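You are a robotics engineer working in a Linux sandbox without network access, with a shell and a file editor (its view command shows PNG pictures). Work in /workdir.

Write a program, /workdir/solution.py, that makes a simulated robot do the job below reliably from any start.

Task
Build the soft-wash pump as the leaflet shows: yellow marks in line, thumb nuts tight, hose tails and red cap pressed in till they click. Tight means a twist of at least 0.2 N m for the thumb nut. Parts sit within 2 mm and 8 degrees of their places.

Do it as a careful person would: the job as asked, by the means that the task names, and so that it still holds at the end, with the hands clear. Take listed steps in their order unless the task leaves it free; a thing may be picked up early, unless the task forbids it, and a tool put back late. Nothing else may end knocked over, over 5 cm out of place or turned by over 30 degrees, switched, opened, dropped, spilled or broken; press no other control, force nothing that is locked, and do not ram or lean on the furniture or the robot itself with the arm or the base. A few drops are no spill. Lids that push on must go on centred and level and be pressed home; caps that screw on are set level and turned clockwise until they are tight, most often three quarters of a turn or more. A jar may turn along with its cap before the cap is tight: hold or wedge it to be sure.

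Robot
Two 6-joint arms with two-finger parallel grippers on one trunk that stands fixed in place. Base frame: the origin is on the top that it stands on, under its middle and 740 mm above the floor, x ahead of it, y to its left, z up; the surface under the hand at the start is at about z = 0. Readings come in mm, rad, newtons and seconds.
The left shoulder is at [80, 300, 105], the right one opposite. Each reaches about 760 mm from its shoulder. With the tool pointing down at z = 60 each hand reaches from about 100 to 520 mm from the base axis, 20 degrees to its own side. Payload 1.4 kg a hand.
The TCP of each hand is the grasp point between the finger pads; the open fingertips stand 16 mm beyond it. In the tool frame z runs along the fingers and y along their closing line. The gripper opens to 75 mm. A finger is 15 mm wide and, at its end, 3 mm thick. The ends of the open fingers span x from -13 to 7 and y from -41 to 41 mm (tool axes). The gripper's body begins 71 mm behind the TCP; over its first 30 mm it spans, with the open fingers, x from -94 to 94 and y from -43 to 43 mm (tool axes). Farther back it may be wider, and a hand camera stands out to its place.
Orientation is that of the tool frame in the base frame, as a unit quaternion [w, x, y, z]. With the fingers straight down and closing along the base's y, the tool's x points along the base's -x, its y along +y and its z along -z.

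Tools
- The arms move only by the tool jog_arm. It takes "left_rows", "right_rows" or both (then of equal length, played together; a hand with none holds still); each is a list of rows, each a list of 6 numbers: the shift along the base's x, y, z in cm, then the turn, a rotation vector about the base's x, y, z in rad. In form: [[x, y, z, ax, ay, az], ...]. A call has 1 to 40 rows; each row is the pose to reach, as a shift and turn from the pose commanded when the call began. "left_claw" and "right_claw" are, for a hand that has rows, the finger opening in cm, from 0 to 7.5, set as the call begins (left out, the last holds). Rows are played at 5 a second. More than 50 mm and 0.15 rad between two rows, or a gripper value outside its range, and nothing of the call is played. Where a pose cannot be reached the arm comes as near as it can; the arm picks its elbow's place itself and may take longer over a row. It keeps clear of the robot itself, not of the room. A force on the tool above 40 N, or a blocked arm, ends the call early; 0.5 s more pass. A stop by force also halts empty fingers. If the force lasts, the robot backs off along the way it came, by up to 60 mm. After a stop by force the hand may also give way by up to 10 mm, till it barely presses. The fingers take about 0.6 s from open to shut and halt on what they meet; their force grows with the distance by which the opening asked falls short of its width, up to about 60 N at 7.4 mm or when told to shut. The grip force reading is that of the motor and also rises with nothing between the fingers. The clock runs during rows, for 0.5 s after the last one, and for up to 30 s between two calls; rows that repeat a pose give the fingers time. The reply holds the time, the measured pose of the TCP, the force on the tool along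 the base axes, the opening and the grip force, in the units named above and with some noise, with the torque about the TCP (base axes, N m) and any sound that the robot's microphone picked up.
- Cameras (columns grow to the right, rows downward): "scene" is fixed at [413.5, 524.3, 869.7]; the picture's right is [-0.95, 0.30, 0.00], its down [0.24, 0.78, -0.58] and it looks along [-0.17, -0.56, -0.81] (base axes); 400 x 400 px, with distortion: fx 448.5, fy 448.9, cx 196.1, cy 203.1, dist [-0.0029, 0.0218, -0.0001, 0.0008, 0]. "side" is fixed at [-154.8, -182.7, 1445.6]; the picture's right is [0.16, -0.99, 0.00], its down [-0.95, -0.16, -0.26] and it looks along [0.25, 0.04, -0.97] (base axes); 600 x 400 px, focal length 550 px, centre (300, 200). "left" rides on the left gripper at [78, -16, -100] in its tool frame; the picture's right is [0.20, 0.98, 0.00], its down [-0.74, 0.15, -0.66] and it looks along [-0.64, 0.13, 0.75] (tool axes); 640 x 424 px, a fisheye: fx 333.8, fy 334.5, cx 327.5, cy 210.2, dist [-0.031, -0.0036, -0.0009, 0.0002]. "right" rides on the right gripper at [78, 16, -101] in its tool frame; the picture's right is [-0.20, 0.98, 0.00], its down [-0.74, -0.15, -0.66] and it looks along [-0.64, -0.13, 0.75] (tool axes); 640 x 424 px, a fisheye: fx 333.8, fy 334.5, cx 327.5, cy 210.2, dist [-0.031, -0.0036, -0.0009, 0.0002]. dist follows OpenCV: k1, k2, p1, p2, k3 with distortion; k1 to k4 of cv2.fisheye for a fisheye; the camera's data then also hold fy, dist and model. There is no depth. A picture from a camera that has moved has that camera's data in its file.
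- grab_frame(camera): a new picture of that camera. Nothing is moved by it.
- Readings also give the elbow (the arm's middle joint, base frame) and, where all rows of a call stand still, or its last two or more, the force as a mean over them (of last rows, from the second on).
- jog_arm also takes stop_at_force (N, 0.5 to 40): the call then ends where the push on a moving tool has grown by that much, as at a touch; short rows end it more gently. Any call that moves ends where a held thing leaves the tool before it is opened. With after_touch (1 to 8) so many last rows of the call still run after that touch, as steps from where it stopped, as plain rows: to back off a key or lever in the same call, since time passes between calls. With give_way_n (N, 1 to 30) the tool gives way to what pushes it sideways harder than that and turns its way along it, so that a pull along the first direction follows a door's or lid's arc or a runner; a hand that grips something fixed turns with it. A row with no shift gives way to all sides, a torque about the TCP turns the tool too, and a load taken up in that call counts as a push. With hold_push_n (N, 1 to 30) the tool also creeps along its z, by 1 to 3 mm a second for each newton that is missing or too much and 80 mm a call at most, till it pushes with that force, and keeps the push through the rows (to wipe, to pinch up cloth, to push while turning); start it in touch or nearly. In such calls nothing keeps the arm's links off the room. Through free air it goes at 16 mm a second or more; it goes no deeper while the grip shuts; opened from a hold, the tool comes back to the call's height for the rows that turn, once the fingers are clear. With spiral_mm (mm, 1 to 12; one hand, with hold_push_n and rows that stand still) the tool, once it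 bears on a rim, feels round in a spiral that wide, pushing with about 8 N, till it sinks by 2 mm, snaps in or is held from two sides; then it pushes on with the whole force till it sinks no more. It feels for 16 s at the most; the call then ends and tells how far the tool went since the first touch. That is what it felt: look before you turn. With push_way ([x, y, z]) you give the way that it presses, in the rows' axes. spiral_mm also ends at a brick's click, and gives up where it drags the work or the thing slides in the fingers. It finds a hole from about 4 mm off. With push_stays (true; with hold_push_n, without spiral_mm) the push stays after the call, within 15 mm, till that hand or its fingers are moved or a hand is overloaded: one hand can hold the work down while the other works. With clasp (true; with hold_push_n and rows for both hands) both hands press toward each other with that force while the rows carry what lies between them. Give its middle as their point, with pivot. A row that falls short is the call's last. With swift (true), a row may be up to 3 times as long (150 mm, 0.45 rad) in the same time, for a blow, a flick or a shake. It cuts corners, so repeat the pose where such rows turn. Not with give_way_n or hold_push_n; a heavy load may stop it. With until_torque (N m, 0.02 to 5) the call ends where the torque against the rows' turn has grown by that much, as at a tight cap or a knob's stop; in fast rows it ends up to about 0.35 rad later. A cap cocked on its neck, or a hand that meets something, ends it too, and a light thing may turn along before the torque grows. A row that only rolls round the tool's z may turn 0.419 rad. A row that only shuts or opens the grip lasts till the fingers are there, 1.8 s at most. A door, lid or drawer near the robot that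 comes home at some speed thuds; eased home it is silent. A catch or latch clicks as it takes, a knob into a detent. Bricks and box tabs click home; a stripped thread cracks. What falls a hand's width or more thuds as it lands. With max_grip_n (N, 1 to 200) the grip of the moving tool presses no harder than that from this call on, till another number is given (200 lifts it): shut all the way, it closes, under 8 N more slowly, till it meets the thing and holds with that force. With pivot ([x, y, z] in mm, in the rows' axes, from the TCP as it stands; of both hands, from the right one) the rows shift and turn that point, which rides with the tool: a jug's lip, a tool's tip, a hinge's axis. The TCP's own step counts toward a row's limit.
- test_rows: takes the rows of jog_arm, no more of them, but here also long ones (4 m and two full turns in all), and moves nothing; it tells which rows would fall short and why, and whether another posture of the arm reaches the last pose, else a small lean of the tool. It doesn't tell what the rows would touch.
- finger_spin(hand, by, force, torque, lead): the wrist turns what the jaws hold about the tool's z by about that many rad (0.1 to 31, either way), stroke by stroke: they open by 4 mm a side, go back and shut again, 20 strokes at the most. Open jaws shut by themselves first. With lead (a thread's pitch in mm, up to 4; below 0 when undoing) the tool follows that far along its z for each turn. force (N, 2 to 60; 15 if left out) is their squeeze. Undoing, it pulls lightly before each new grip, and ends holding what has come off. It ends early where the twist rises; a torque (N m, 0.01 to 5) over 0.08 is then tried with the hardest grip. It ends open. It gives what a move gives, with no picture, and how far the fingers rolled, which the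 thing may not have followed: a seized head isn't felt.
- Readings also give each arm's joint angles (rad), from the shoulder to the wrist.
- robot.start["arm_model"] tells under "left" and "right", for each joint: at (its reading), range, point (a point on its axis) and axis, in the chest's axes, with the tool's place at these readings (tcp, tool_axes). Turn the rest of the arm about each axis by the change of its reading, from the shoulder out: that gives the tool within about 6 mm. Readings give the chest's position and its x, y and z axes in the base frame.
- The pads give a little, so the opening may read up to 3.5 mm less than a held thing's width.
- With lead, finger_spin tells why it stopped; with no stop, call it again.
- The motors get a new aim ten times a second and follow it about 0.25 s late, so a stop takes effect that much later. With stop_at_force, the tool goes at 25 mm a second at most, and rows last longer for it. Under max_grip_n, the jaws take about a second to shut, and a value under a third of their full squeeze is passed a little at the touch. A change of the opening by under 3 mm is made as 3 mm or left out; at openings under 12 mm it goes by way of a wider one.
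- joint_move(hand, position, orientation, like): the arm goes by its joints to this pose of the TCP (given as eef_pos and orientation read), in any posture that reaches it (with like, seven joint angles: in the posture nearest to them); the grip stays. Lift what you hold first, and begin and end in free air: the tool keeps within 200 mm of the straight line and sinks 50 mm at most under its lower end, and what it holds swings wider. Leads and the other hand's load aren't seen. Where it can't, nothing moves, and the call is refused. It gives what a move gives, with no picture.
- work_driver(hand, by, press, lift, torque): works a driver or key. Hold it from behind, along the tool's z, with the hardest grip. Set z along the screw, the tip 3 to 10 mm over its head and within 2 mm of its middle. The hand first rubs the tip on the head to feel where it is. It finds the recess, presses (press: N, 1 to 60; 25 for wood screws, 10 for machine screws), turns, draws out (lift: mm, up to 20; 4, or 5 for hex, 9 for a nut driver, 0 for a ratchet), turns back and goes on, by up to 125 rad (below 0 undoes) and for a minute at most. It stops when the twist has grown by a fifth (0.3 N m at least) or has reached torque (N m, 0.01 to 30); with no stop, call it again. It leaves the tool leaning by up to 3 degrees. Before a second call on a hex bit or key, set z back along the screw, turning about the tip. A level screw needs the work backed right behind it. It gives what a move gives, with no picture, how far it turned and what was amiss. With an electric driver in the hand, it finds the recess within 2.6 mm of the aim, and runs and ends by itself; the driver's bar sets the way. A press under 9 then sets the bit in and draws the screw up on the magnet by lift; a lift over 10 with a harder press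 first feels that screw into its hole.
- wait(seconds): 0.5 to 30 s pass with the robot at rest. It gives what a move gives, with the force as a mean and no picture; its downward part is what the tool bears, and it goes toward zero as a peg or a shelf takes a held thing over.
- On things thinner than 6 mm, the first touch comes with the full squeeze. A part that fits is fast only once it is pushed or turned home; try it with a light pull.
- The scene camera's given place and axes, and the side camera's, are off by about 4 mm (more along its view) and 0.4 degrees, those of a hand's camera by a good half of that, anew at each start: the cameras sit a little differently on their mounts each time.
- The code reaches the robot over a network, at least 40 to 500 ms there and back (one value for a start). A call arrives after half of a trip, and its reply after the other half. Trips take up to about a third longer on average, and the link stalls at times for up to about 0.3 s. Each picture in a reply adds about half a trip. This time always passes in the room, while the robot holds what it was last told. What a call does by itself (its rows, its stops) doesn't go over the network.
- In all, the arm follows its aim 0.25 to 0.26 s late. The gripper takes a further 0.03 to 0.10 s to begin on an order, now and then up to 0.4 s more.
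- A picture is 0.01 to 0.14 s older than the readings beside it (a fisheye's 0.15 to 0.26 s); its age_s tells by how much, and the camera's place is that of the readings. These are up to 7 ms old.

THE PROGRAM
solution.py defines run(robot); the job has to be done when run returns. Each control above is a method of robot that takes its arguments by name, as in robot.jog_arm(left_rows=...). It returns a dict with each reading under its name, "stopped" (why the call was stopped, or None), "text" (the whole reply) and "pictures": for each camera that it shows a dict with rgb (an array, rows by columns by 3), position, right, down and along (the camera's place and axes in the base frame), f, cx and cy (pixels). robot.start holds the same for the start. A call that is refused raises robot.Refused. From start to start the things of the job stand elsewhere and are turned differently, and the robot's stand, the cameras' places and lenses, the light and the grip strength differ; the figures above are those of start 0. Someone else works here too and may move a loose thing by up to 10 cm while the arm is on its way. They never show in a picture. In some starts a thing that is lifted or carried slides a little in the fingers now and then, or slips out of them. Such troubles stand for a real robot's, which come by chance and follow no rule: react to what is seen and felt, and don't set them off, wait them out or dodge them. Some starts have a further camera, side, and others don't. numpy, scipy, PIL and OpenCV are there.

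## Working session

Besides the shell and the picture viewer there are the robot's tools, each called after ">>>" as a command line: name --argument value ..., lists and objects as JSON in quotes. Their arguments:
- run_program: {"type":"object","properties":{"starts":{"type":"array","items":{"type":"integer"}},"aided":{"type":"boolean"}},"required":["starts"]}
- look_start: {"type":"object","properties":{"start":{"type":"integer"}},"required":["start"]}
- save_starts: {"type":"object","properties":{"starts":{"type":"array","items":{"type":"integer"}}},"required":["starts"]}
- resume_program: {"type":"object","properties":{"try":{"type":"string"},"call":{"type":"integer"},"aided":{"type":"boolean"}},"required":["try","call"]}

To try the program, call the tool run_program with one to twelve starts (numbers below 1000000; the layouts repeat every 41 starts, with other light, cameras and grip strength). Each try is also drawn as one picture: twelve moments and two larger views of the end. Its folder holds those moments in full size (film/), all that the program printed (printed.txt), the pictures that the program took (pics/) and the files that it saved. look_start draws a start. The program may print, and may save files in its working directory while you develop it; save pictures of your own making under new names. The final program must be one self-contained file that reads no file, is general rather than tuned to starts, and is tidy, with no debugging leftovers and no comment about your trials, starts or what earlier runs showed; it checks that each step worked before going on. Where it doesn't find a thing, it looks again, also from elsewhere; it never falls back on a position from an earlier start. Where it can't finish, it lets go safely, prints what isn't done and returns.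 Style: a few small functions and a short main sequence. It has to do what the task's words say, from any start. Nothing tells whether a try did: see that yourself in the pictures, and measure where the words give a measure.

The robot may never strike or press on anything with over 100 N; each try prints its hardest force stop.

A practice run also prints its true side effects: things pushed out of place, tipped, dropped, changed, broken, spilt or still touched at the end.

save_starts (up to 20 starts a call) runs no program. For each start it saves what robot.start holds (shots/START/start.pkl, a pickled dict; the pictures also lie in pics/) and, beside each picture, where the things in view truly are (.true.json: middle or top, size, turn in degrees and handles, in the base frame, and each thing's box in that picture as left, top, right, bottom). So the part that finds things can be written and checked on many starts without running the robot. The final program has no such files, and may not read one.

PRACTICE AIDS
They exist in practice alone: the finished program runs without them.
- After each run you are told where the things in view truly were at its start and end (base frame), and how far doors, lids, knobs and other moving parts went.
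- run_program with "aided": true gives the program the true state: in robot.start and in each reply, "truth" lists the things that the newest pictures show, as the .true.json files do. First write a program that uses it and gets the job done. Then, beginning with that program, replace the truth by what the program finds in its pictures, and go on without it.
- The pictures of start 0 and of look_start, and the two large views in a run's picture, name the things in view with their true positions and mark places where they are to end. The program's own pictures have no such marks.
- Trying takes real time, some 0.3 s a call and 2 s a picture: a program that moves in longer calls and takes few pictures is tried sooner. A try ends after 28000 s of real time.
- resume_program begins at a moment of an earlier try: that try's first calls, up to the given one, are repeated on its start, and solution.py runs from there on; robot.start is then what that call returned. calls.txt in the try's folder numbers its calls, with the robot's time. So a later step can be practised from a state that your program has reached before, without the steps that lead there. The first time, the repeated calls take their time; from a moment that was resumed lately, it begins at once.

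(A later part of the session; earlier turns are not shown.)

```bash
cd /workdir && cat src/b_shapes.py src/c_vision.py
```

```text
# ---------------------------------------------------------------- the parts

class Shape:
    """A body made of upright cylinders (x, y, low, high, radius) with round holes (x, y, height, radius)."""

    def __init__(self, solids, holes=(), bore=0.0):
        self.solids = np.array(solids, float)
        self.bore = bore
        self.radius = (np.hypot(*self.solids[:, :2].T) + self.solids[:, 4]).max()
        self.height = self.solids[:, 3].max()
        rims = [(x, y, z, r) for x, y, low, high, r in solids for z in (low, high)] + list(holes)
        points, tangents = [], []
        for x, y, z, r in rims:
            angles = np.linspace(0, 2 * np.pi, int(12 + 2 * r), endpoint=False)
            points += [polar(r, a, z) + (x, y, 0) for a in angles]
            tangents += [polar(1, a + np.pi / 2) for a in angles]
        self.rims, self.tangents = np.array(points), np.array(tangents)

    def edges(self, eye):
        """Points and directions of the rims and of the outline seen from the eye."""
        points, tangents = [self.rims], [self.tangents]
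        for x, y, low, high, r in self.solids:
            away = eye[:2] - (x, y)
            spread = np.arccos(min(1.0, r / (np.hypot(*away) + 1e-6)))
            count = int(2 + (high - low) / 2)
            rise = np.outer(low + (high - low) * (np.arange(count) + 0.5) / count, UP)
            for side in (-1, 1):
                points.append(polar(r, heading(away) + side * spread) + (x, y, 0) + rise)
                tangents.append(np.tile(UP, (count, 1)))
        return np.vstack(points), np.vstack(tangents)

    def hides(self, eye, points, skin=0.35):
        """Which of the points lie behind or inside the body, seen from the eye."""
        x, y, low, high, r = self.solids.T
        way = points - eye
        way[:, 2] = np.where(np.abs(way[:, 2]) < 1e-6, 1e-6, way[:, 2])
        square = (way[:, :2] ** 2).sum(1)[:, None] + 1e-9
        middle = -(way[:, :1] * (eye[0] - x) + way[:, 1:2] * (eye[1] - y)) / square
        miss = ((eye[0] - x) ** 2 + (eye[1] - y) ** 2) / square - middle ** 2
        half = np.sqrt(np.maximum((r - skin) ** 2 / square - miss, 0))
        ends = (low + skin - eye[2]) / way[:, 2:], (high - skin - eye[2]) / way[:, 2:]
        enter = np.maximum(np.maximum(middle - half, np.minimum(*ends)), 0)
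        leave = np.minimum(np.minimum(middle + half, np.maximum(*ends)), 1)
        hit = enter < leave
        if self.bore:
            free = np.sqrt(np.maximum((self.bore + skin) ** 2 / square - miss, 0))
            hit &= (enter < middle - free) | (leave > middle + free)
        return hit.any(1)

    def resting(self, tilt, yaw, place):
        """The body's frame when it rests at this tilt with its middle over the place."""
        turn = rot(UP * yaw) @ rot((0, tilt, 0))
        return pose(turn, place - turn[:, 2] * (1, 1, 0) * self.height / 2 - UP * (self.rims @ turn[2]).min())

    def balls(self, frame):
        """Balls (x, y, z, radius) along the body's rims, placed by the frame."""
        points = apply(frame, self.rims[::6])
        return np.c_[points, np.ones(len(points))]

    def distance(self, points):
        x, y, low, high, r = self.solids.T
        out = np.hypot(points[..., :1] - x, points[..., 1:2] - y)
        out = np.maximum(out - r, self.bore - out) if self.bore else out - r
        over = np.maximum(points[..., 2:] - high, low - points[..., 2:])
        return (np.hypot(np.maximum(out, 0), np.maximum(over, 0)) + np.minimum(np.maximum(out, over), 0)).min(-1)


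class Block:
    """A convex body: a box, with further faces (normal, point) cut off."""

    def __init__(self, low, high, *cuts):
        faces = [(e, high) for e in np.eye(3)] + [(-e, low) for e in np.eye(3)] + list(cuts)
        self.normals = unit(np.array([normal for normal, _ in faces], float))
        self.offsets = (self.normals * [point for _, point in faces]).sum(1)

    def distance(self, points):
        return (points @ self.normals.T - self.offsets).max(-1)

    def hides(self, eye, points, skin=0.0):
        height, rate = self.offsets - skin - self.normals @ eye, (points - eye) @ self.normals.T + 1e-9
        enter = np.where(rate < 0, height / rate, 0).max(1).clip(0)
        return enter < np.where(rate > 0, height / rate, 1).min(1).clip(None, 1)


class Balls:
    """A body made of balls."""

    def __init__(self, centres, radii):
        self.centres, self.radii = centres, radii

    def hides(self, eye, points, skin=0.0):
        away, way = self.centres - eye, points - eye
        along = unit(way) @ away.T
        nearest = along.clip(0, np.linalg.norm(way, axis=1, keepdims=True))
        return ((away ** 2).sum(1) - 2 * along * nearest + nearest ** 2 < (self.radii - skin) ** 2).any(1)


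def ring(radius, first, *rest, count=3):
    return [(*polar(radius, first + k * THIRD)[:2], *rest) for k in range(count)]


def stack(*steps):
    """Cylinders on one axis, from (height, radius) pairs going up."""
    tops = np.cumsum([height for height, _ in steps])
    return [(0, 0, top - height, top, radius) for top, (height, radius) in zip(tops, steps)]


STUD_CIRCLE, STUD_TOP = 43.0, 70.0
SHAPES = {
    "motor": Shape([(0, 0, -10.7, 0, 52), (0, 0, 0, 12.5, 4.9)] + ring(STUD_CIRCLE, 0, 0, STUD_TOP, 2.6)),
    "housing": Shape(stack((20, 52)), ring(STUD_CIRCLE, 0, 20, 3.25) + [(0, 0, 20, 34), (0, 0, 0, 34)], bore=34),
    "diaphragm": Shape(stack((4, 52), (11.6, 7.9)), ring(STUD_CIRCLE, 0, 4, 3.3) + ring(25, THIRD / 2, 4, 5.85)),
    "plate": Shape(stack((20, 52), (10, 10.9)),
                   ring(STUD_CIRCLE, 0, 20, 3.3) + ring(25, THIRD / 2, 20, 6.25) + [(0, 0, 30, 6.4)]),
    "cover": Shape(stack((18, 52), (16, 19), (9, 6.9)) + ring(37, -THIRD / 2, 18, 29.5, 9.8, count=2),
                   ring(STUD_CIRCLE, 0, 18, 3.3) + ring(37, -THIRD / 2, 29.5, 5.65, count=2)),
    "bearing": Shape(stack((12, 16)), [(0, 0, 12, r) for r in (5.3, 8.3, 13.45)], bore=5.3),
    "piston": Shape(stack((6.8, 5.15), (8.8, 8.9)), [(0, 0, 15.6, 5.4)]),
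    "inlet": Shape(stack((6, 5.25), (10, 7.7))),
    "outlet": Shape(stack((6, 5.25), (10, 7.7))),
    "nut": Shape(stack((20, 6.0), (12, 12.65)), [(0, 0, 0, 3.2), (0, 0, 32, 3.2)]),
    "tail": Shape(stack((10, 5.2), (11.3, 8.4), (20.7, 5.4)), [(0, 0, 42, 3.2)]),
    "cap": Shape(stack((23.3, 15.6))),
}

# Bare steel mirrors the mat, so these parts have a hue on some of their steps only.
VALVE = Shape(stack((0.5, 5.25), (5.5, 5.25), (10, 7.7)))
COATS = {"bearing": (Shape([(0, 0, 11, 12, 13.5)]), ["red"]), "inlet": (VALVE, ["grey", "mat", "green"]),
         "outlet": (VALVE, ["grey", "mat", "blue"])}

# For each kind: its hue, the share of it that has that hue, and the tilts at which it rests, the likeliest first.
Kind = namedtuple("Kind", "hue share rests")
LEVEL, FLIPPED = np.pi / 2, np.pi
KINDS = {
    "housing": Kind("grey", 0.65, [0]),
    "diaphragm": Kind("orange", 0.95, [0]),
    "plate": Kind("grey", 1.0, [0]),
    "cover": Kind("blue", 0.9, [0]),
    "bearing": Kind("red", 0.44, [0]),
    "piston": Kind("grey", 0.95, [0, LEVEL, FLIPPED]),
    "inlet": Kind("green", 0.8, [0, LEVEL, FLIPPED]),
    "outlet": Kind("blue", 0.85, [0, LEVEL, FLIPPED]),
    "nut": Kind("brass", 0.88, [LEVEL, 1.24, 0, FLIPPED]),
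    "tail": Kind("grey", 0.95, [1.71, 0]),
    "cap": Kind("red", 0.82, [0, LEVEL]),
}
PLATES = ("housing", "diaphragm", "plate", "cover")

# ---------------------------------------------------------------- pictures

class Shot:
    """A picture of a hand camera, with the pose from which it was taken."""

    def __init__(self, picture):
        self.rgb = cv2.GaussianBlur(picture["rgb"].astype(np.float32), (0, 0), 0.7)
        self.focal = np.array([picture["f"], picture["fy"]])
        self.centre = np.array([picture["cx"], picture["cy"]])
        self.bend = np.r_[np.array(picture["dist"])[::-1], 1.0]
        axes = np.array([picture["right"], picture["down"], picture["along"]]).T
        self.read = pose(Rotation.from_matrix(axes).as_matrix(), picture["position"])
        self.frame = self.read
        self.masked = np.zeros(self.rgb.shape[:2], bool)
        self.arm = self.angles = self.hues = None
        self.fingers = []

    def placed(self):
        """Sets the camera's pose by what is now known of the arm's errors."""
        self.frame = self.arm.tool(self.angles) @ self.arm.lens()
        return self

    def close_up(self):
        """The same shot for things between the fingers, which hide only what lies behind them."""
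        view, tool = copy.copy(self), self.arm.tool(self.angles)
        view.masked = np.zeros_like(self.masked)
        view.fingers = [(block, tool @ at) for block, at in self.arm.fingers(self.gap + 1)]
        return view

    def project(self, points):
        local = apply(inv(self.frame), np.atleast_2d(points))
        angle = np.arctan2(np.hypot(local[:, 0], local[:, 1]), local[:, 2])
        angle = np.minimum(angle, 1.5)
        return unit(local[:, :2]) * (angle * np.polyval(self.bend, angle ** 2))[:, None] * self.focal + self.centre

    def rays(self, pixels):
        flat = (np.atleast_2d(pixels) - self.centre) / self.focal
        angle = size = np.hypot(flat[:, 0], flat[:, 1])
        for _ in range(6):
            angle = size / np.polyval(self.bend, angle ** 2)
        return np.c_[unit(flat) * np.sin(angle)[:, None], np.cos(angle)] @ self.frame[:3, :3].T

    def on_level(self, pixels, height):
        rays = self.rays(pixels)
        return self.frame[:3, 3] + rays * ((height - self.frame[2, 3]) / np.minimum(rays[:, 2:], -1e-3))

    def shows(self, pixels):
        rows, columns = self.masked.shape
        column, row = np.round(pixels).astype(int).T
        inside = (column > 2) & (column < columns - 3) & (row > 2) & (row < rows - 3)
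        inside &= np.hypot(*((pixels - self.centre) / self.focal).T) < 0.97
        return inside & ~self.masked[row.clip(0, rows - 1), column.clip(0, columns - 1)]

    def sample(self, pixels, image=None):
        pixels = pixels.astype(np.float32)
        return cv2.remap(self.rgb if image is None else image, pixels[..., 0], pixels[..., 1], cv2.INTER_CUBIC,
                         borderMode=cv2.BORDER_REPLICATE)

    def outline(self, bodies, others=()):
        """The edges of the bodies that are in view: their points, pixels and normals in the picture."""
        eye = self.frame[:3, 3]
        found = [(frame, *shape.edges(apply(inv(frame), eye))) for shape, frame in bodies]
        points = np.vstack([apply(frame, p) for frame, p, _ in found])
        tangents = np.vstack([t @ frame[:3, :3].T for frame, _, t in found])
        pixels = self.project(points)
        seen = self.shows(pixels)
        for group, skin in ((bodies, 0.35), ([*others, *self.fingers], -1.5)):
            for shape, frame in group:
                seen[seen] = ~shape.hides(apply(inv(frame), eye), apply(inv(frame), points[seen]), skin)
        along = unit(self.project(points[seen] + 0.1 * tangents[seen]) - pixels[seen])
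        return points[seen], pixels[seen], along[:, ::-1] * (-1, 1)

    def nearest_edges(self, pixels, normals, reach):
        """Along each normal, the offset to the most likely edge and how strong that edge is."""
        steps = np.arange(-reach - 1, reach + 1.01, 0.5)
        line = pixels[:, None] + steps[:, None] * normals[:, None]
        side = (normals[:, ::-1] * (-1, 1))[:, None]
        profile = sum(self.sample(line + k * side) for k in (-1.2, 0, 1.2)) / 3
        slope = np.linalg.norm(profile[:, 2:] - profile[:, :-2], axis=2)
        before, at, after = slope[:, :-2], slope[:, 1:-1], slope[:, 2:]
        merit = ((at > before) & (at >= after)) * np.minimum(at, 20) * np.exp(-(steps[2:-2] / reach) ** 2)
        best = np.arange(len(pixels)), merit.argmax(1)
        fine = 0.25 * (before - after)[best] / np.minimum((before + after - 2 * at)[best], -1e-6)
        return steps[2:-2][best[1]] + fine.clip(-0.25, 0.25), at[best] * (merit[best] > 0)

    def best_shift(self, pixels, normals, reach, slack=3):
        """The shift of an outline at which it meets the most edges that run its way, and its score."""
        low = np.floor(pixels.min(0)).astype(int) - reach - 4
        size = np.ceil(pixels.max(0)).astype(int) + reach + 5 - low
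        window = cv2.warpAffine(self.rgb, np.c_[np.eye(2), -low], tuple(size), borderMode=cv2.BORDER_REPLICATE)
        dx, dy = (cv2.Sobel(window, -1, *order, scale=0.125) for order in ((1, 0), (0, 1)))
        xx, xy, yy = (dx * dx).sum(2), (dx * dy).sum(2), (dy * dy).sum(2)
        strength, way = np.sqrt(xx + yy), 0.5 * np.arctan2(2 * xy, xx - yy)
        strength = strength / (strength + 4)
        bins = np.round(np.arctan2(normals[:, 1], normals[:, 0]) * 12 / np.pi).astype(int) % 12
        total = np.zeros((2 * reach + 1,) * 2, np.float32)
        for k in np.unique(bins):
            match = strength * np.cos(way - k * np.pi / 12) ** 8
            match = cv2.blur(cv2.dilate(match, np.ones((slack, slack))), (3, 3))
            for column, row in np.round(pixels[bins == k] - low).astype(int):
                total += match[row - reach:row + reach + 1, column - reach:column + reach + 1]
        row, column = np.unravel_index(total.argmax(), total.shape)
        return np.array([column - reach, row - reach]), total.max() / len(pixels)


class Fit:
    """A pose found in pictures, what they tell about it, and the share of edges that were met."""

    def __init__(self, frame, information, share, count):
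        self.frame, self.information, self.share, self.count = frame, information, share, count


def fit_edges(shots, bodies, frame, spread, reaches=(6, 4, 3, 2, 2), others=(), guess=None):
    """Moves the frame, in which the bodies are given, till their edges lie on those of the pictures.

    spread is how far the frame may be from the guess: six standard deviations or an information matrix.
    """
    guess = frame if guess is None else guess
    prior = spread if np.ndim(spread) == 2 else np.diag(np.array(spread, float) ** -2)
    for reach in reaches:
        rows, offsets, strengths = [], [], []
        for shot in shots:
            points, pixels, normals = shot.outline([(shape, frame @ at) for shape, at in bodies], others)
            if len(points):
                offset, strength = shot.nearest_edges(pixels, normals, reach)
                slope = np.stack([((shot.project(points + 0.1 * e) - pixels) * normals).sum(1) * 10
                                  for e in np.eye(3)], 1)
                rows.append(np.c_[slope, np.cross(points - frame[:3, 3], slope)])
                offsets.append(offset)
                strengths.append(strength)
        if sum(map(len, offsets)) < 8:
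            return Fit(frame, np.zeros((6, 6)), 0.0, 0)
        rows, offsets, strengths = np.vstack(rows), np.concatenate(offsets), np.concatenate(strengths)
        step, pull = np.zeros(6), prior @ between(frame, guess)
        for soft in (1.0, 0.6, 0.35, 0.25, 0.25):
            misses = offsets - rows @ step
            weights = np.clip((strengths - 2) / 8, 0, 1) / (1 + (misses / (soft * reach)) ** 2) ** 2
            information = rows.T @ (rows * weights[:, None])
            step = np.linalg.solve(information + prior, rows.T @ (weights * offsets) + pull)
        frame = twisted(frame, step)
    return Fit(frame, information, np.mean((np.abs(misses) < 0.9) & (strengths > 2.5)), len(misses))


def search_edges(shot, bodies, frame, reach, others=(), slack=3):
    """The frame swung about the camera to where the bodies' edges match best, and the score there."""
    _, pixels, normals = shot.outline([(shape, frame @ at) for shape, at in bodies], others)
    if len(pixels) < 8:
        return frame, 0.0
    shift, score = shot.best_shift(pixels, normals, reach, slack)
    old, new = shot.rays([pixels.mean(0), pixels.mean(0) + shift])
    return turned(frame, np.cross(old, new), shot.frame[:3, 3]), score
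```

```bash
cd /workdir && cat src/f_scene.py src/g_moves.py src/h_calibration.py
```

```text
# ---------------------------------------------------------------- the bench

# What is fixed to the bench, measured from the point of its top that lies under the motor.
FLANGE, RACK_TOP, FAR = 102.0, 15.0, 2000.0
MAT_GRACE = 2.5  # the fingertips may brush the mat
MAT = Block((-400, -600, -FAR), (370, 600, FAR))
RACK = Block((-65, -312, -FAR), (85, -120, RACK_TOP))
STAND = Block((-61, -61, -FAR), (61, 61, 9))
POST = Block((-42, -42, -FAR), (42, 42, FLANGE - 10))
WALLS = [Block((-FAR, -FAR, -FAR), (FAR, -610, FAR)), Block((375, -FAR, -FAR), (FAR, FAR, FAR)),
         Block((-FAR, 680, -FAR), (FAR, FAR, 320))]
# The leaflet, from the middle of its lower edge, and the room in which it stands.
LEAFLET = Block((0, -210, -FAR), (195, 210, 272), ((-0.906, 0, 0.423), (0, 0, 0)))
LEAFLET_ROOM = Block((120, -300, -FAR), (FAR, 300, 290), ((-0.906, 0, 0.423), (120, 0, 0)))
# The robot's own mast, and the foot of an arm.
MAST = Shape(stack((FAR, 52)))
ARM_POST = Shape(stack((130, 48)))
ARM_PLATE = Block((-38, -102, -FAR), (38, 102, 6))


class Thing:
    def __init__(self, kind, frame):
        self.kind, self.frame, self.shape = kind, frame, SHAPES[kind]
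        self.body = [(self.shape, np.eye(4))]
        self.width = None
        self.sightings, self.close_ups, self.tried = [], [], []

    @property
    def middle(self):
        return apply(self.frame, UP * self.shape.height / 2)


class Scene:
    """What is known of the bench: the motor, the parts that are built on it and those that lie about."""

    def __init__(self, robot):
        self.robot = robot
        self.arms = [Arm(robot, name) for name in HANDS]
        self.motor = self.leaflet = None
        self.built = [(SHAPES["motor"], np.eye(4))]
        self.done = 0
        self.loose, self.last_seen = [], None
        self.landmarks = []
        self.dice = np.random.default_rng(1)

    def other(self, arm):
        return self.arms[arm is self.arms[0]]

    def ground(self):
        return standing(self.motor.frame[:3, 3] * (1, 1, 0), heading(self.motor.frame[:3, 0]))

    def pump(self):
        return [(shape, self.motor.frame @ at) for shape, at in self.built]

    def trays(self):
        """The low, flat furniture that parts can lie on."""
        return [(RACK, self.ground())] + [(ARM_PLATE, pose(None, arm.chain.base)) for arm in self.arms]

    def uprights(self):
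        robot = [(MAST, np.eye(4))] + [(ARM_POST, pose(None, arm.chain.base)) for arm in self.arms]
        leaflet = (LEAFLET_ROOM, self.ground()) if self.leaflet is None else (LEAFLET, self.ground() @ self.leaflet)
        return [(block, self.ground()) for block in (POST, *WALLS)] + robot + [leaflet]

    def furniture(self):
        return self.trays() + self.uprights() + [(STAND, self.ground())]

    def level(self, place):
        """The height of the bench, or of the tray that lies there."""
        over = [block.offsets[2] for block, frame in self.trays() if block.distance(apply(inv(frame), place * (1, 1, 0))) < 0]
        return max(over, default=0.0)

    def bodies(self, skip=None):
        return self.pump() + [(thing.shape, thing.frame) for thing in self.loose if thing is not skip]

    def crowds(self, thing):
        """Whether the thing would lie inside one that is known."""
        return any(shape.distance(apply(inv(frame), thing.middle)) < 3 for shape, frame in self.bodies())

    def gaps(self, points, radii, bodies, enough=40.0, floor=True):
        """How far each ball is from the bench, its furniture and the bodies."""
        flat, radii = points.reshape(-1, 3), np.broadcast_to(radii, points.shape[:-1]).ravel()
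        least = np.minimum(flat[:, 2] + MAT_GRACE if floor else FAR, radii + enough)
        low, high = flat.min(0), flat.max(0)
        for shape, frame in self.furniture() + bodies:
            near = slice(None)
            if isinstance(shape, Shape) and shape is not MAST:
                size = np.hypot(shape.radius, shape.height) + enough
                if np.linalg.norm(frame[:3, 3] - frame[:3, 3].clip(low, high)) > size + radii.max():
                    continue
                near = ((flat - frame[:3, 3]) ** 2).sum(1) < (size + radii) ** 2
            least[near] = np.minimum(least[near], shape.distance(apply(inv(frame), flat[near])))
        return (least - radii).reshape(points.shape[:-1])

    def clearance(self, arm, angles, gap, bodies=None, load=None, others=None):
        """For each posture, how far the arm and its load (balls in the tool's axes) keep from everything."""
        points, radii = arm.balls(angles, gap, load)
        radii = radii + np.where(radii > 13, 6, 0)
        least = self.gaps(points, radii, self.bodies() if bodies is None else bodies).min(-1)
        few = (radii > 13) | (np.arange(len(radii)) % 14 == 0)
        points, radii = points[:, few], radii[few]
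        centres, sizes = self.other(arm).keep_out(others)
        near = np.linalg.norm(centres - centres.clip(points.min((0, 1)), points.max((0, 1))), axis=1) < sizes + 90
        for centre, size in zip(centres[near], sizes[near]):
            least = np.minimum(least, (np.linalg.norm(points - centre, axis=-1) - radii).min(-1) - size)
        places = arm.chain.joints(angles)[1]
        for share in np.linspace(0, 0.8, 5):
            upper = places[:, 1:2] + share * (places[:, 2:3] - places[:, 1:2])
            least = np.minimum(least, (np.linalg.norm(points - upper, axis=-1) - radii)[:, :-6].min(-1) - 45)
        wrist_out = ((places[:, 4] - arm.chain.base) * spins(2, angles[:, 0])[..., 0]).sum(1)
        return np.minimum(least, wrist_out - 40)

    def in_sight(self, eye, points, bodies=()):
        return ~hidden(eye, points, self.furniture() + list(bodies))


def hidden(eye, points, bodies, skin=0.0):
    out = np.zeros(len(points), bool)
    for shape, frame in bodies:
        out |= shape.hides(apply(inv(frame), eye), apply(inv(frame), points), skin)
    return out


# ---------------------------------------------------------------- moving about

TUCKED = np.array([0.0, -0.1, 1.3, 1.4, 0.0, 0.0])


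class Trouble(Exception):
    """A step that did not work."""


def way_is_free(scene, arm, stops):
    """Whether the arm keeps well clear on its way, and no nearer at the ends than it has to."""
    path = np.vstack([stops[0]] + [arm.stretch(a, b, 0.45) for a, b in zip(stops, stops[1:])])
    clear = scene.clearance(arm, path, arm.gap, load=arm.load())
    run = np.r_[0, np.cumsum(np.linalg.norm(np.diff(arm.tool(path)[:, :3, 3], axis=0), axis=1))]
    wanted = np.minimum(clear[0] + 0.1 * run, clear[-1] + 0.1 * (run[-1] - run)) - 4
    return (clear >= np.minimum(wanted, 20)).all()


def lifted(scene, arm, angles):
    """The posture raised straight up till the arm is well clear, as far as its joints allow."""
    frames = np.array([shifted(arm.tool(angles), UP * height) for height in range(12, 90, 12)])
    postures = np.vstack([angles, arm.within_limits(arm.solve(frames))])
    clear = scene.clearance(arm, postures, arm.gap, load=arm.load())
    clear[np.logical_or.accumulate(clear < clear[0] - 3)] = -FAR
    return postures[np.argmax(clear.clip(None, 28))]


def route(scene, arm, start, goal):
    """Stops on a free way to the goal: straight, or grown from both ends by postures nearer to the tucked one."""
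    if way_is_free(scene, arm, [start, goal]):
        return [start, goal]
    ways = [[start]], [[goal]]
    for attempt in range(2, 300):
        mine, others = ways[attempt % 2], ways[1 - attempt % 2]
        way = mine[scene.dice.integers(len(mine))] if attempt > 20 else mine[0]
        share = scene.dice.uniform(0, 1, 6) if attempt > 20 else min(1.0, 0.125 * attempt) * scene.dice.uniform(0.5, 1)
        noise = scene.dice.normal(0, min(0.3, 0.01 * max(0, attempt - 8)), 6)
        way = way + [arm.within_limits(way[-1] + share * (TUCKED - way[-1]) * (0.3 * (attempt > 20), 1, 1, 1, 0.5, 0) + noise)]
        if scene.clearance(arm, way[-1][None], arm.gap, load=arm.load())[0] > 20 and way_is_free(scene, arm, way):
            mine.append(way)
            for other in sorted(others, key=lambda other: np.linalg.norm(other[-1] - way[-1]))[:3]:
                if way_is_free(scene, arm, way + other[::-1]):
                    return (way + other[::-1])[::-1 if attempt % 2 else 1]
    return None


def travel(scene, arm, goal):
    """Lifts the hand clear, takes it over the goal and lowers it there."""
    for _ in range(3):
        stops = route(scene, arm, lifted(scene, arm, arm.aim), lifted(scene, arm, goal))
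        if stops is not None and arm.sweep(*stops, goal):
            return
    raise Trouble(f"the {arm.name} arm found no free way")


def park(scene, arm):
    """Tucks the arm in and swings it as far out of the way as the room allows."""
    if arm.home is None:
        postures = TUCKED + np.outer(np.linspace(0.8, 0, 5) * arm.side, np.eye(6)[0])
        arm.home = postures[np.argmax(scene.clearance(arm, postures, 75).clip(None, 25))]
    if np.abs(arm.home - arm.aim).max() > 0.1:
        travel(scene, arm, arm.home)


def take_turn(scene, arm, gap=None):
    """Parks the other arm, lifts this one clear and opens its fingers to the gap."""
    park(scene, scene.other(arm))
    arm.sweep(lifted(scene, arm, arm.aim))
    if gap is not None:
        arm.grip(gap, rows=3)


def view_postures(scene, arm, target, distance, rise=(0.7, 1.4), count=5000, most=150):
    """Free postures from which the hand's camera has the target in the clear part of its picture."""
    draw = scene.dice.uniform
    ray = spins(2, draw(-np.pi, np.pi, count)) @ spins(1, np.pi / 2 + draw(*rise, count))
    aside = spins(0, draw(-0.44, -0.3, count)) @ spins(1, draw(-0.3, 0.3, count))
    frames = np.tile(np.eye(4), (count, 1, 1))
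    frames[:, :3, :3] = ray @ spins(2, draw(-np.pi, np.pi, count)) @ aside
    frames[:, :3, 3] = target - ray[:, :, 2] * draw(*distance, (count, 1))
    angles = arm.solve(frames @ inv(arm.lens()))
    angles = angles[arm.chain.room(angles) > 0.1][:most]
    if len(angles):
        angles = angles[scene.clearance(arm, angles, arm.gap, load=arm.load()) > 20]
    return angles


def look(scene, arm):
    shot = arm.shot()
    shot.others = scene.other(arm).angles
    return shot


def look_from(scene, arm, angles):
    travel(scene, arm, angles)
    arm.settle(0.015, 6)
    return look(scene, arm)


# ---------------------------------------------------------------- finding the motor, and the arms' errors

class Sighting:
    """A thing's pose in a camera's axes, with weights for its errors."""

    def __init__(self, shot, fit):
        self.arm, self.angles = shot.arm, shot.angles
        self.seen = inv(shot.frame) @ fit.frame
        doubt = np.linalg.inv(fit.information + np.diag([1e-4] * 3 + [1.0] * 3)) + np.diag([0.36] * 3 + [2e-5] * 3)
        self.weights = np.linalg.cholesky(np.linalg.inv(doubt)).T


def calibrate(scene):
    """Fits both arms' errors, and where the landmarks stand on the level bench, to all sightings."""
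    marks, size = scene.landmarks, len(Arm.SPREAD)
    frames = np.array([mark.frame for mark in marks])
    groups = []
    for arm in scene.arms:
        mine = [(k, s) for k, mark in enumerate(marks) for s in mark.sightings if s.arm is arm]
        groups.append([np.array(column) for column in zip(*[(k, s.angles, s.seen, s.weights) for k, s in mine])])

    def placed(values):
        moves, out = values[2 * size:].reshape(-1, 3), frames.copy()
        out[:, :2, 3] += moves[:, :2]
        out[:, :3, :3] = spins(2, moves[:, 2]) @ frames[:, :3, :3]
        return out

    def misses(values):
        where, out = placed(values), [(values - usual) / spread]
        for arm, errors, group in zip(scene.arms, values[:2 * size].reshape(2, -1), groups):
            if group:
                index, angles, seen, weights = group
                found = arm.tool(angles, errors) @ arm.lens(errors) @ seen
                turn = rotvec(found[:, :3, :3] @ where[index, :3, :3].transpose(0, 2, 1))
                miss = (weights @ np.c_[found[:, :3, 3] - where[index, :3, 3], turn][..., None])[..., 0]
                out.append((miss / (1 + (miss ** 2).sum(1, keepdims=True) / 16) ** 0.25).ravel())
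        return np.concatenate(out)

    spread = np.r_[Arm.SPREAD, Arm.SPREAD, np.tile([100, 100, 0.5], len(marks))]
    usual = np.r_[Arm.USUAL, Arm.USUAL, np.zeros(3 * len(marks))]
    start = np.r_[scene.arms[0].errors, scene.arms[1].errors, np.zeros(3 * len(marks))]
    best = least_squares(misses, start, x_scale=spread, max_nfev=8, ftol=1e-4).x
    for arm, errors in zip(scene.arms, best[:2 * size].reshape(2, -1)):
        arm.errors = errors
    for mark, frame in zip(marks, placed(best)):
        mark.frame = frame


def spot_pump(scene, shot, frame, reach):
    """The pump's pose in one picture, if it is near the frame."""
    found, _ = search_edges(shot, scene.built, frame, reach, slack=5)
    fit = fit_edges([shot], scene.built, found, [10, 10, 10, 0.1, 0.1, 0.1], (8, 8, 6, 4, 3, 2, 2))
    return fit if fit.share > 0.62 and fit.count > 250 else None


def find_motor(scene):
    """Looks along the middle of the bench, with both arms kept on their inner sides."""
    for arm in scene.arms:
        arm.grip(0, rows=1)
        arm.sweep(TUCKED)
    for shoulder, arm in itertools.product((-0.1, 0.1, -0.3), scene.arms):
        for swing in (0.1, -0.25, -0.6):
            arm.sweep(np.array([swing * arm.side, shoulder, 1.4 - shoulder, 1.4, 0.6 * arm.side, -1.8 * arm.side]))
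            shot = arm.shot()
            guesses = [standing((360, y, FLANGE)) for y in range(-300, 301, 60)]
            fits = [spot_pump(scene, shot, guess, 45) for guess in guesses if shot.shows(shot.project(guess[:3, 3]))[0]]
            fit = max(filter(None, fits), key=lambda fit: fit.share, default=None)
            if fit and fit.share > 0.72:
                scene.motor = Thing("motor", standing((*fit.frame[:2, 3], FLANGE), heading(fit.frame[:3, 0])))
                scene.motor.sightings.append(Sighting(shot, fit))
                scene.landmarks.append(scene.motor)
                return calibrate(scene)
        arm.sweep(TUCKED)
    raise Trouble("the motor was not found")


def learn_errors(scene, arm, wanted=9):
    """Looks at the motor from postures that differ as much as they can."""
    take_turn(scene, arm)
    used = [sighting.angles for sighting in scene.motor.sightings[1:] if sighting.arm is arm]
    for _ in range(2 * wanted):
        near = 330 if len(used) < 2 else 230
        postures = view_postures(scene, arm, scene.motor.middle, (near, near + 100), (0.5, 1.3))
        if len(used) >= wanted or not len(postures):
            break
        apart = np.linalg.norm((postures[:, None] - np.array(used or [arm.aim])) * (1, 1, 1, 1, 1, 0.5), axis=2).min(1)
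        shot = look_from(scene, arm, postures[apart.argmax() if used else apart.argmin()])
        fit = spot_pump(scene, shot, scene.motor.frame, 45 if len(used) < 3 else 15)
        if fit:
            used.append(shot.angles)
            scene.motor.sightings.append(Sighting(shot, fit))
            calibrate(scene)
    if len(used) < 4:
        raise Trouble(f"the {arm.name} camera did not see the motor well")
```

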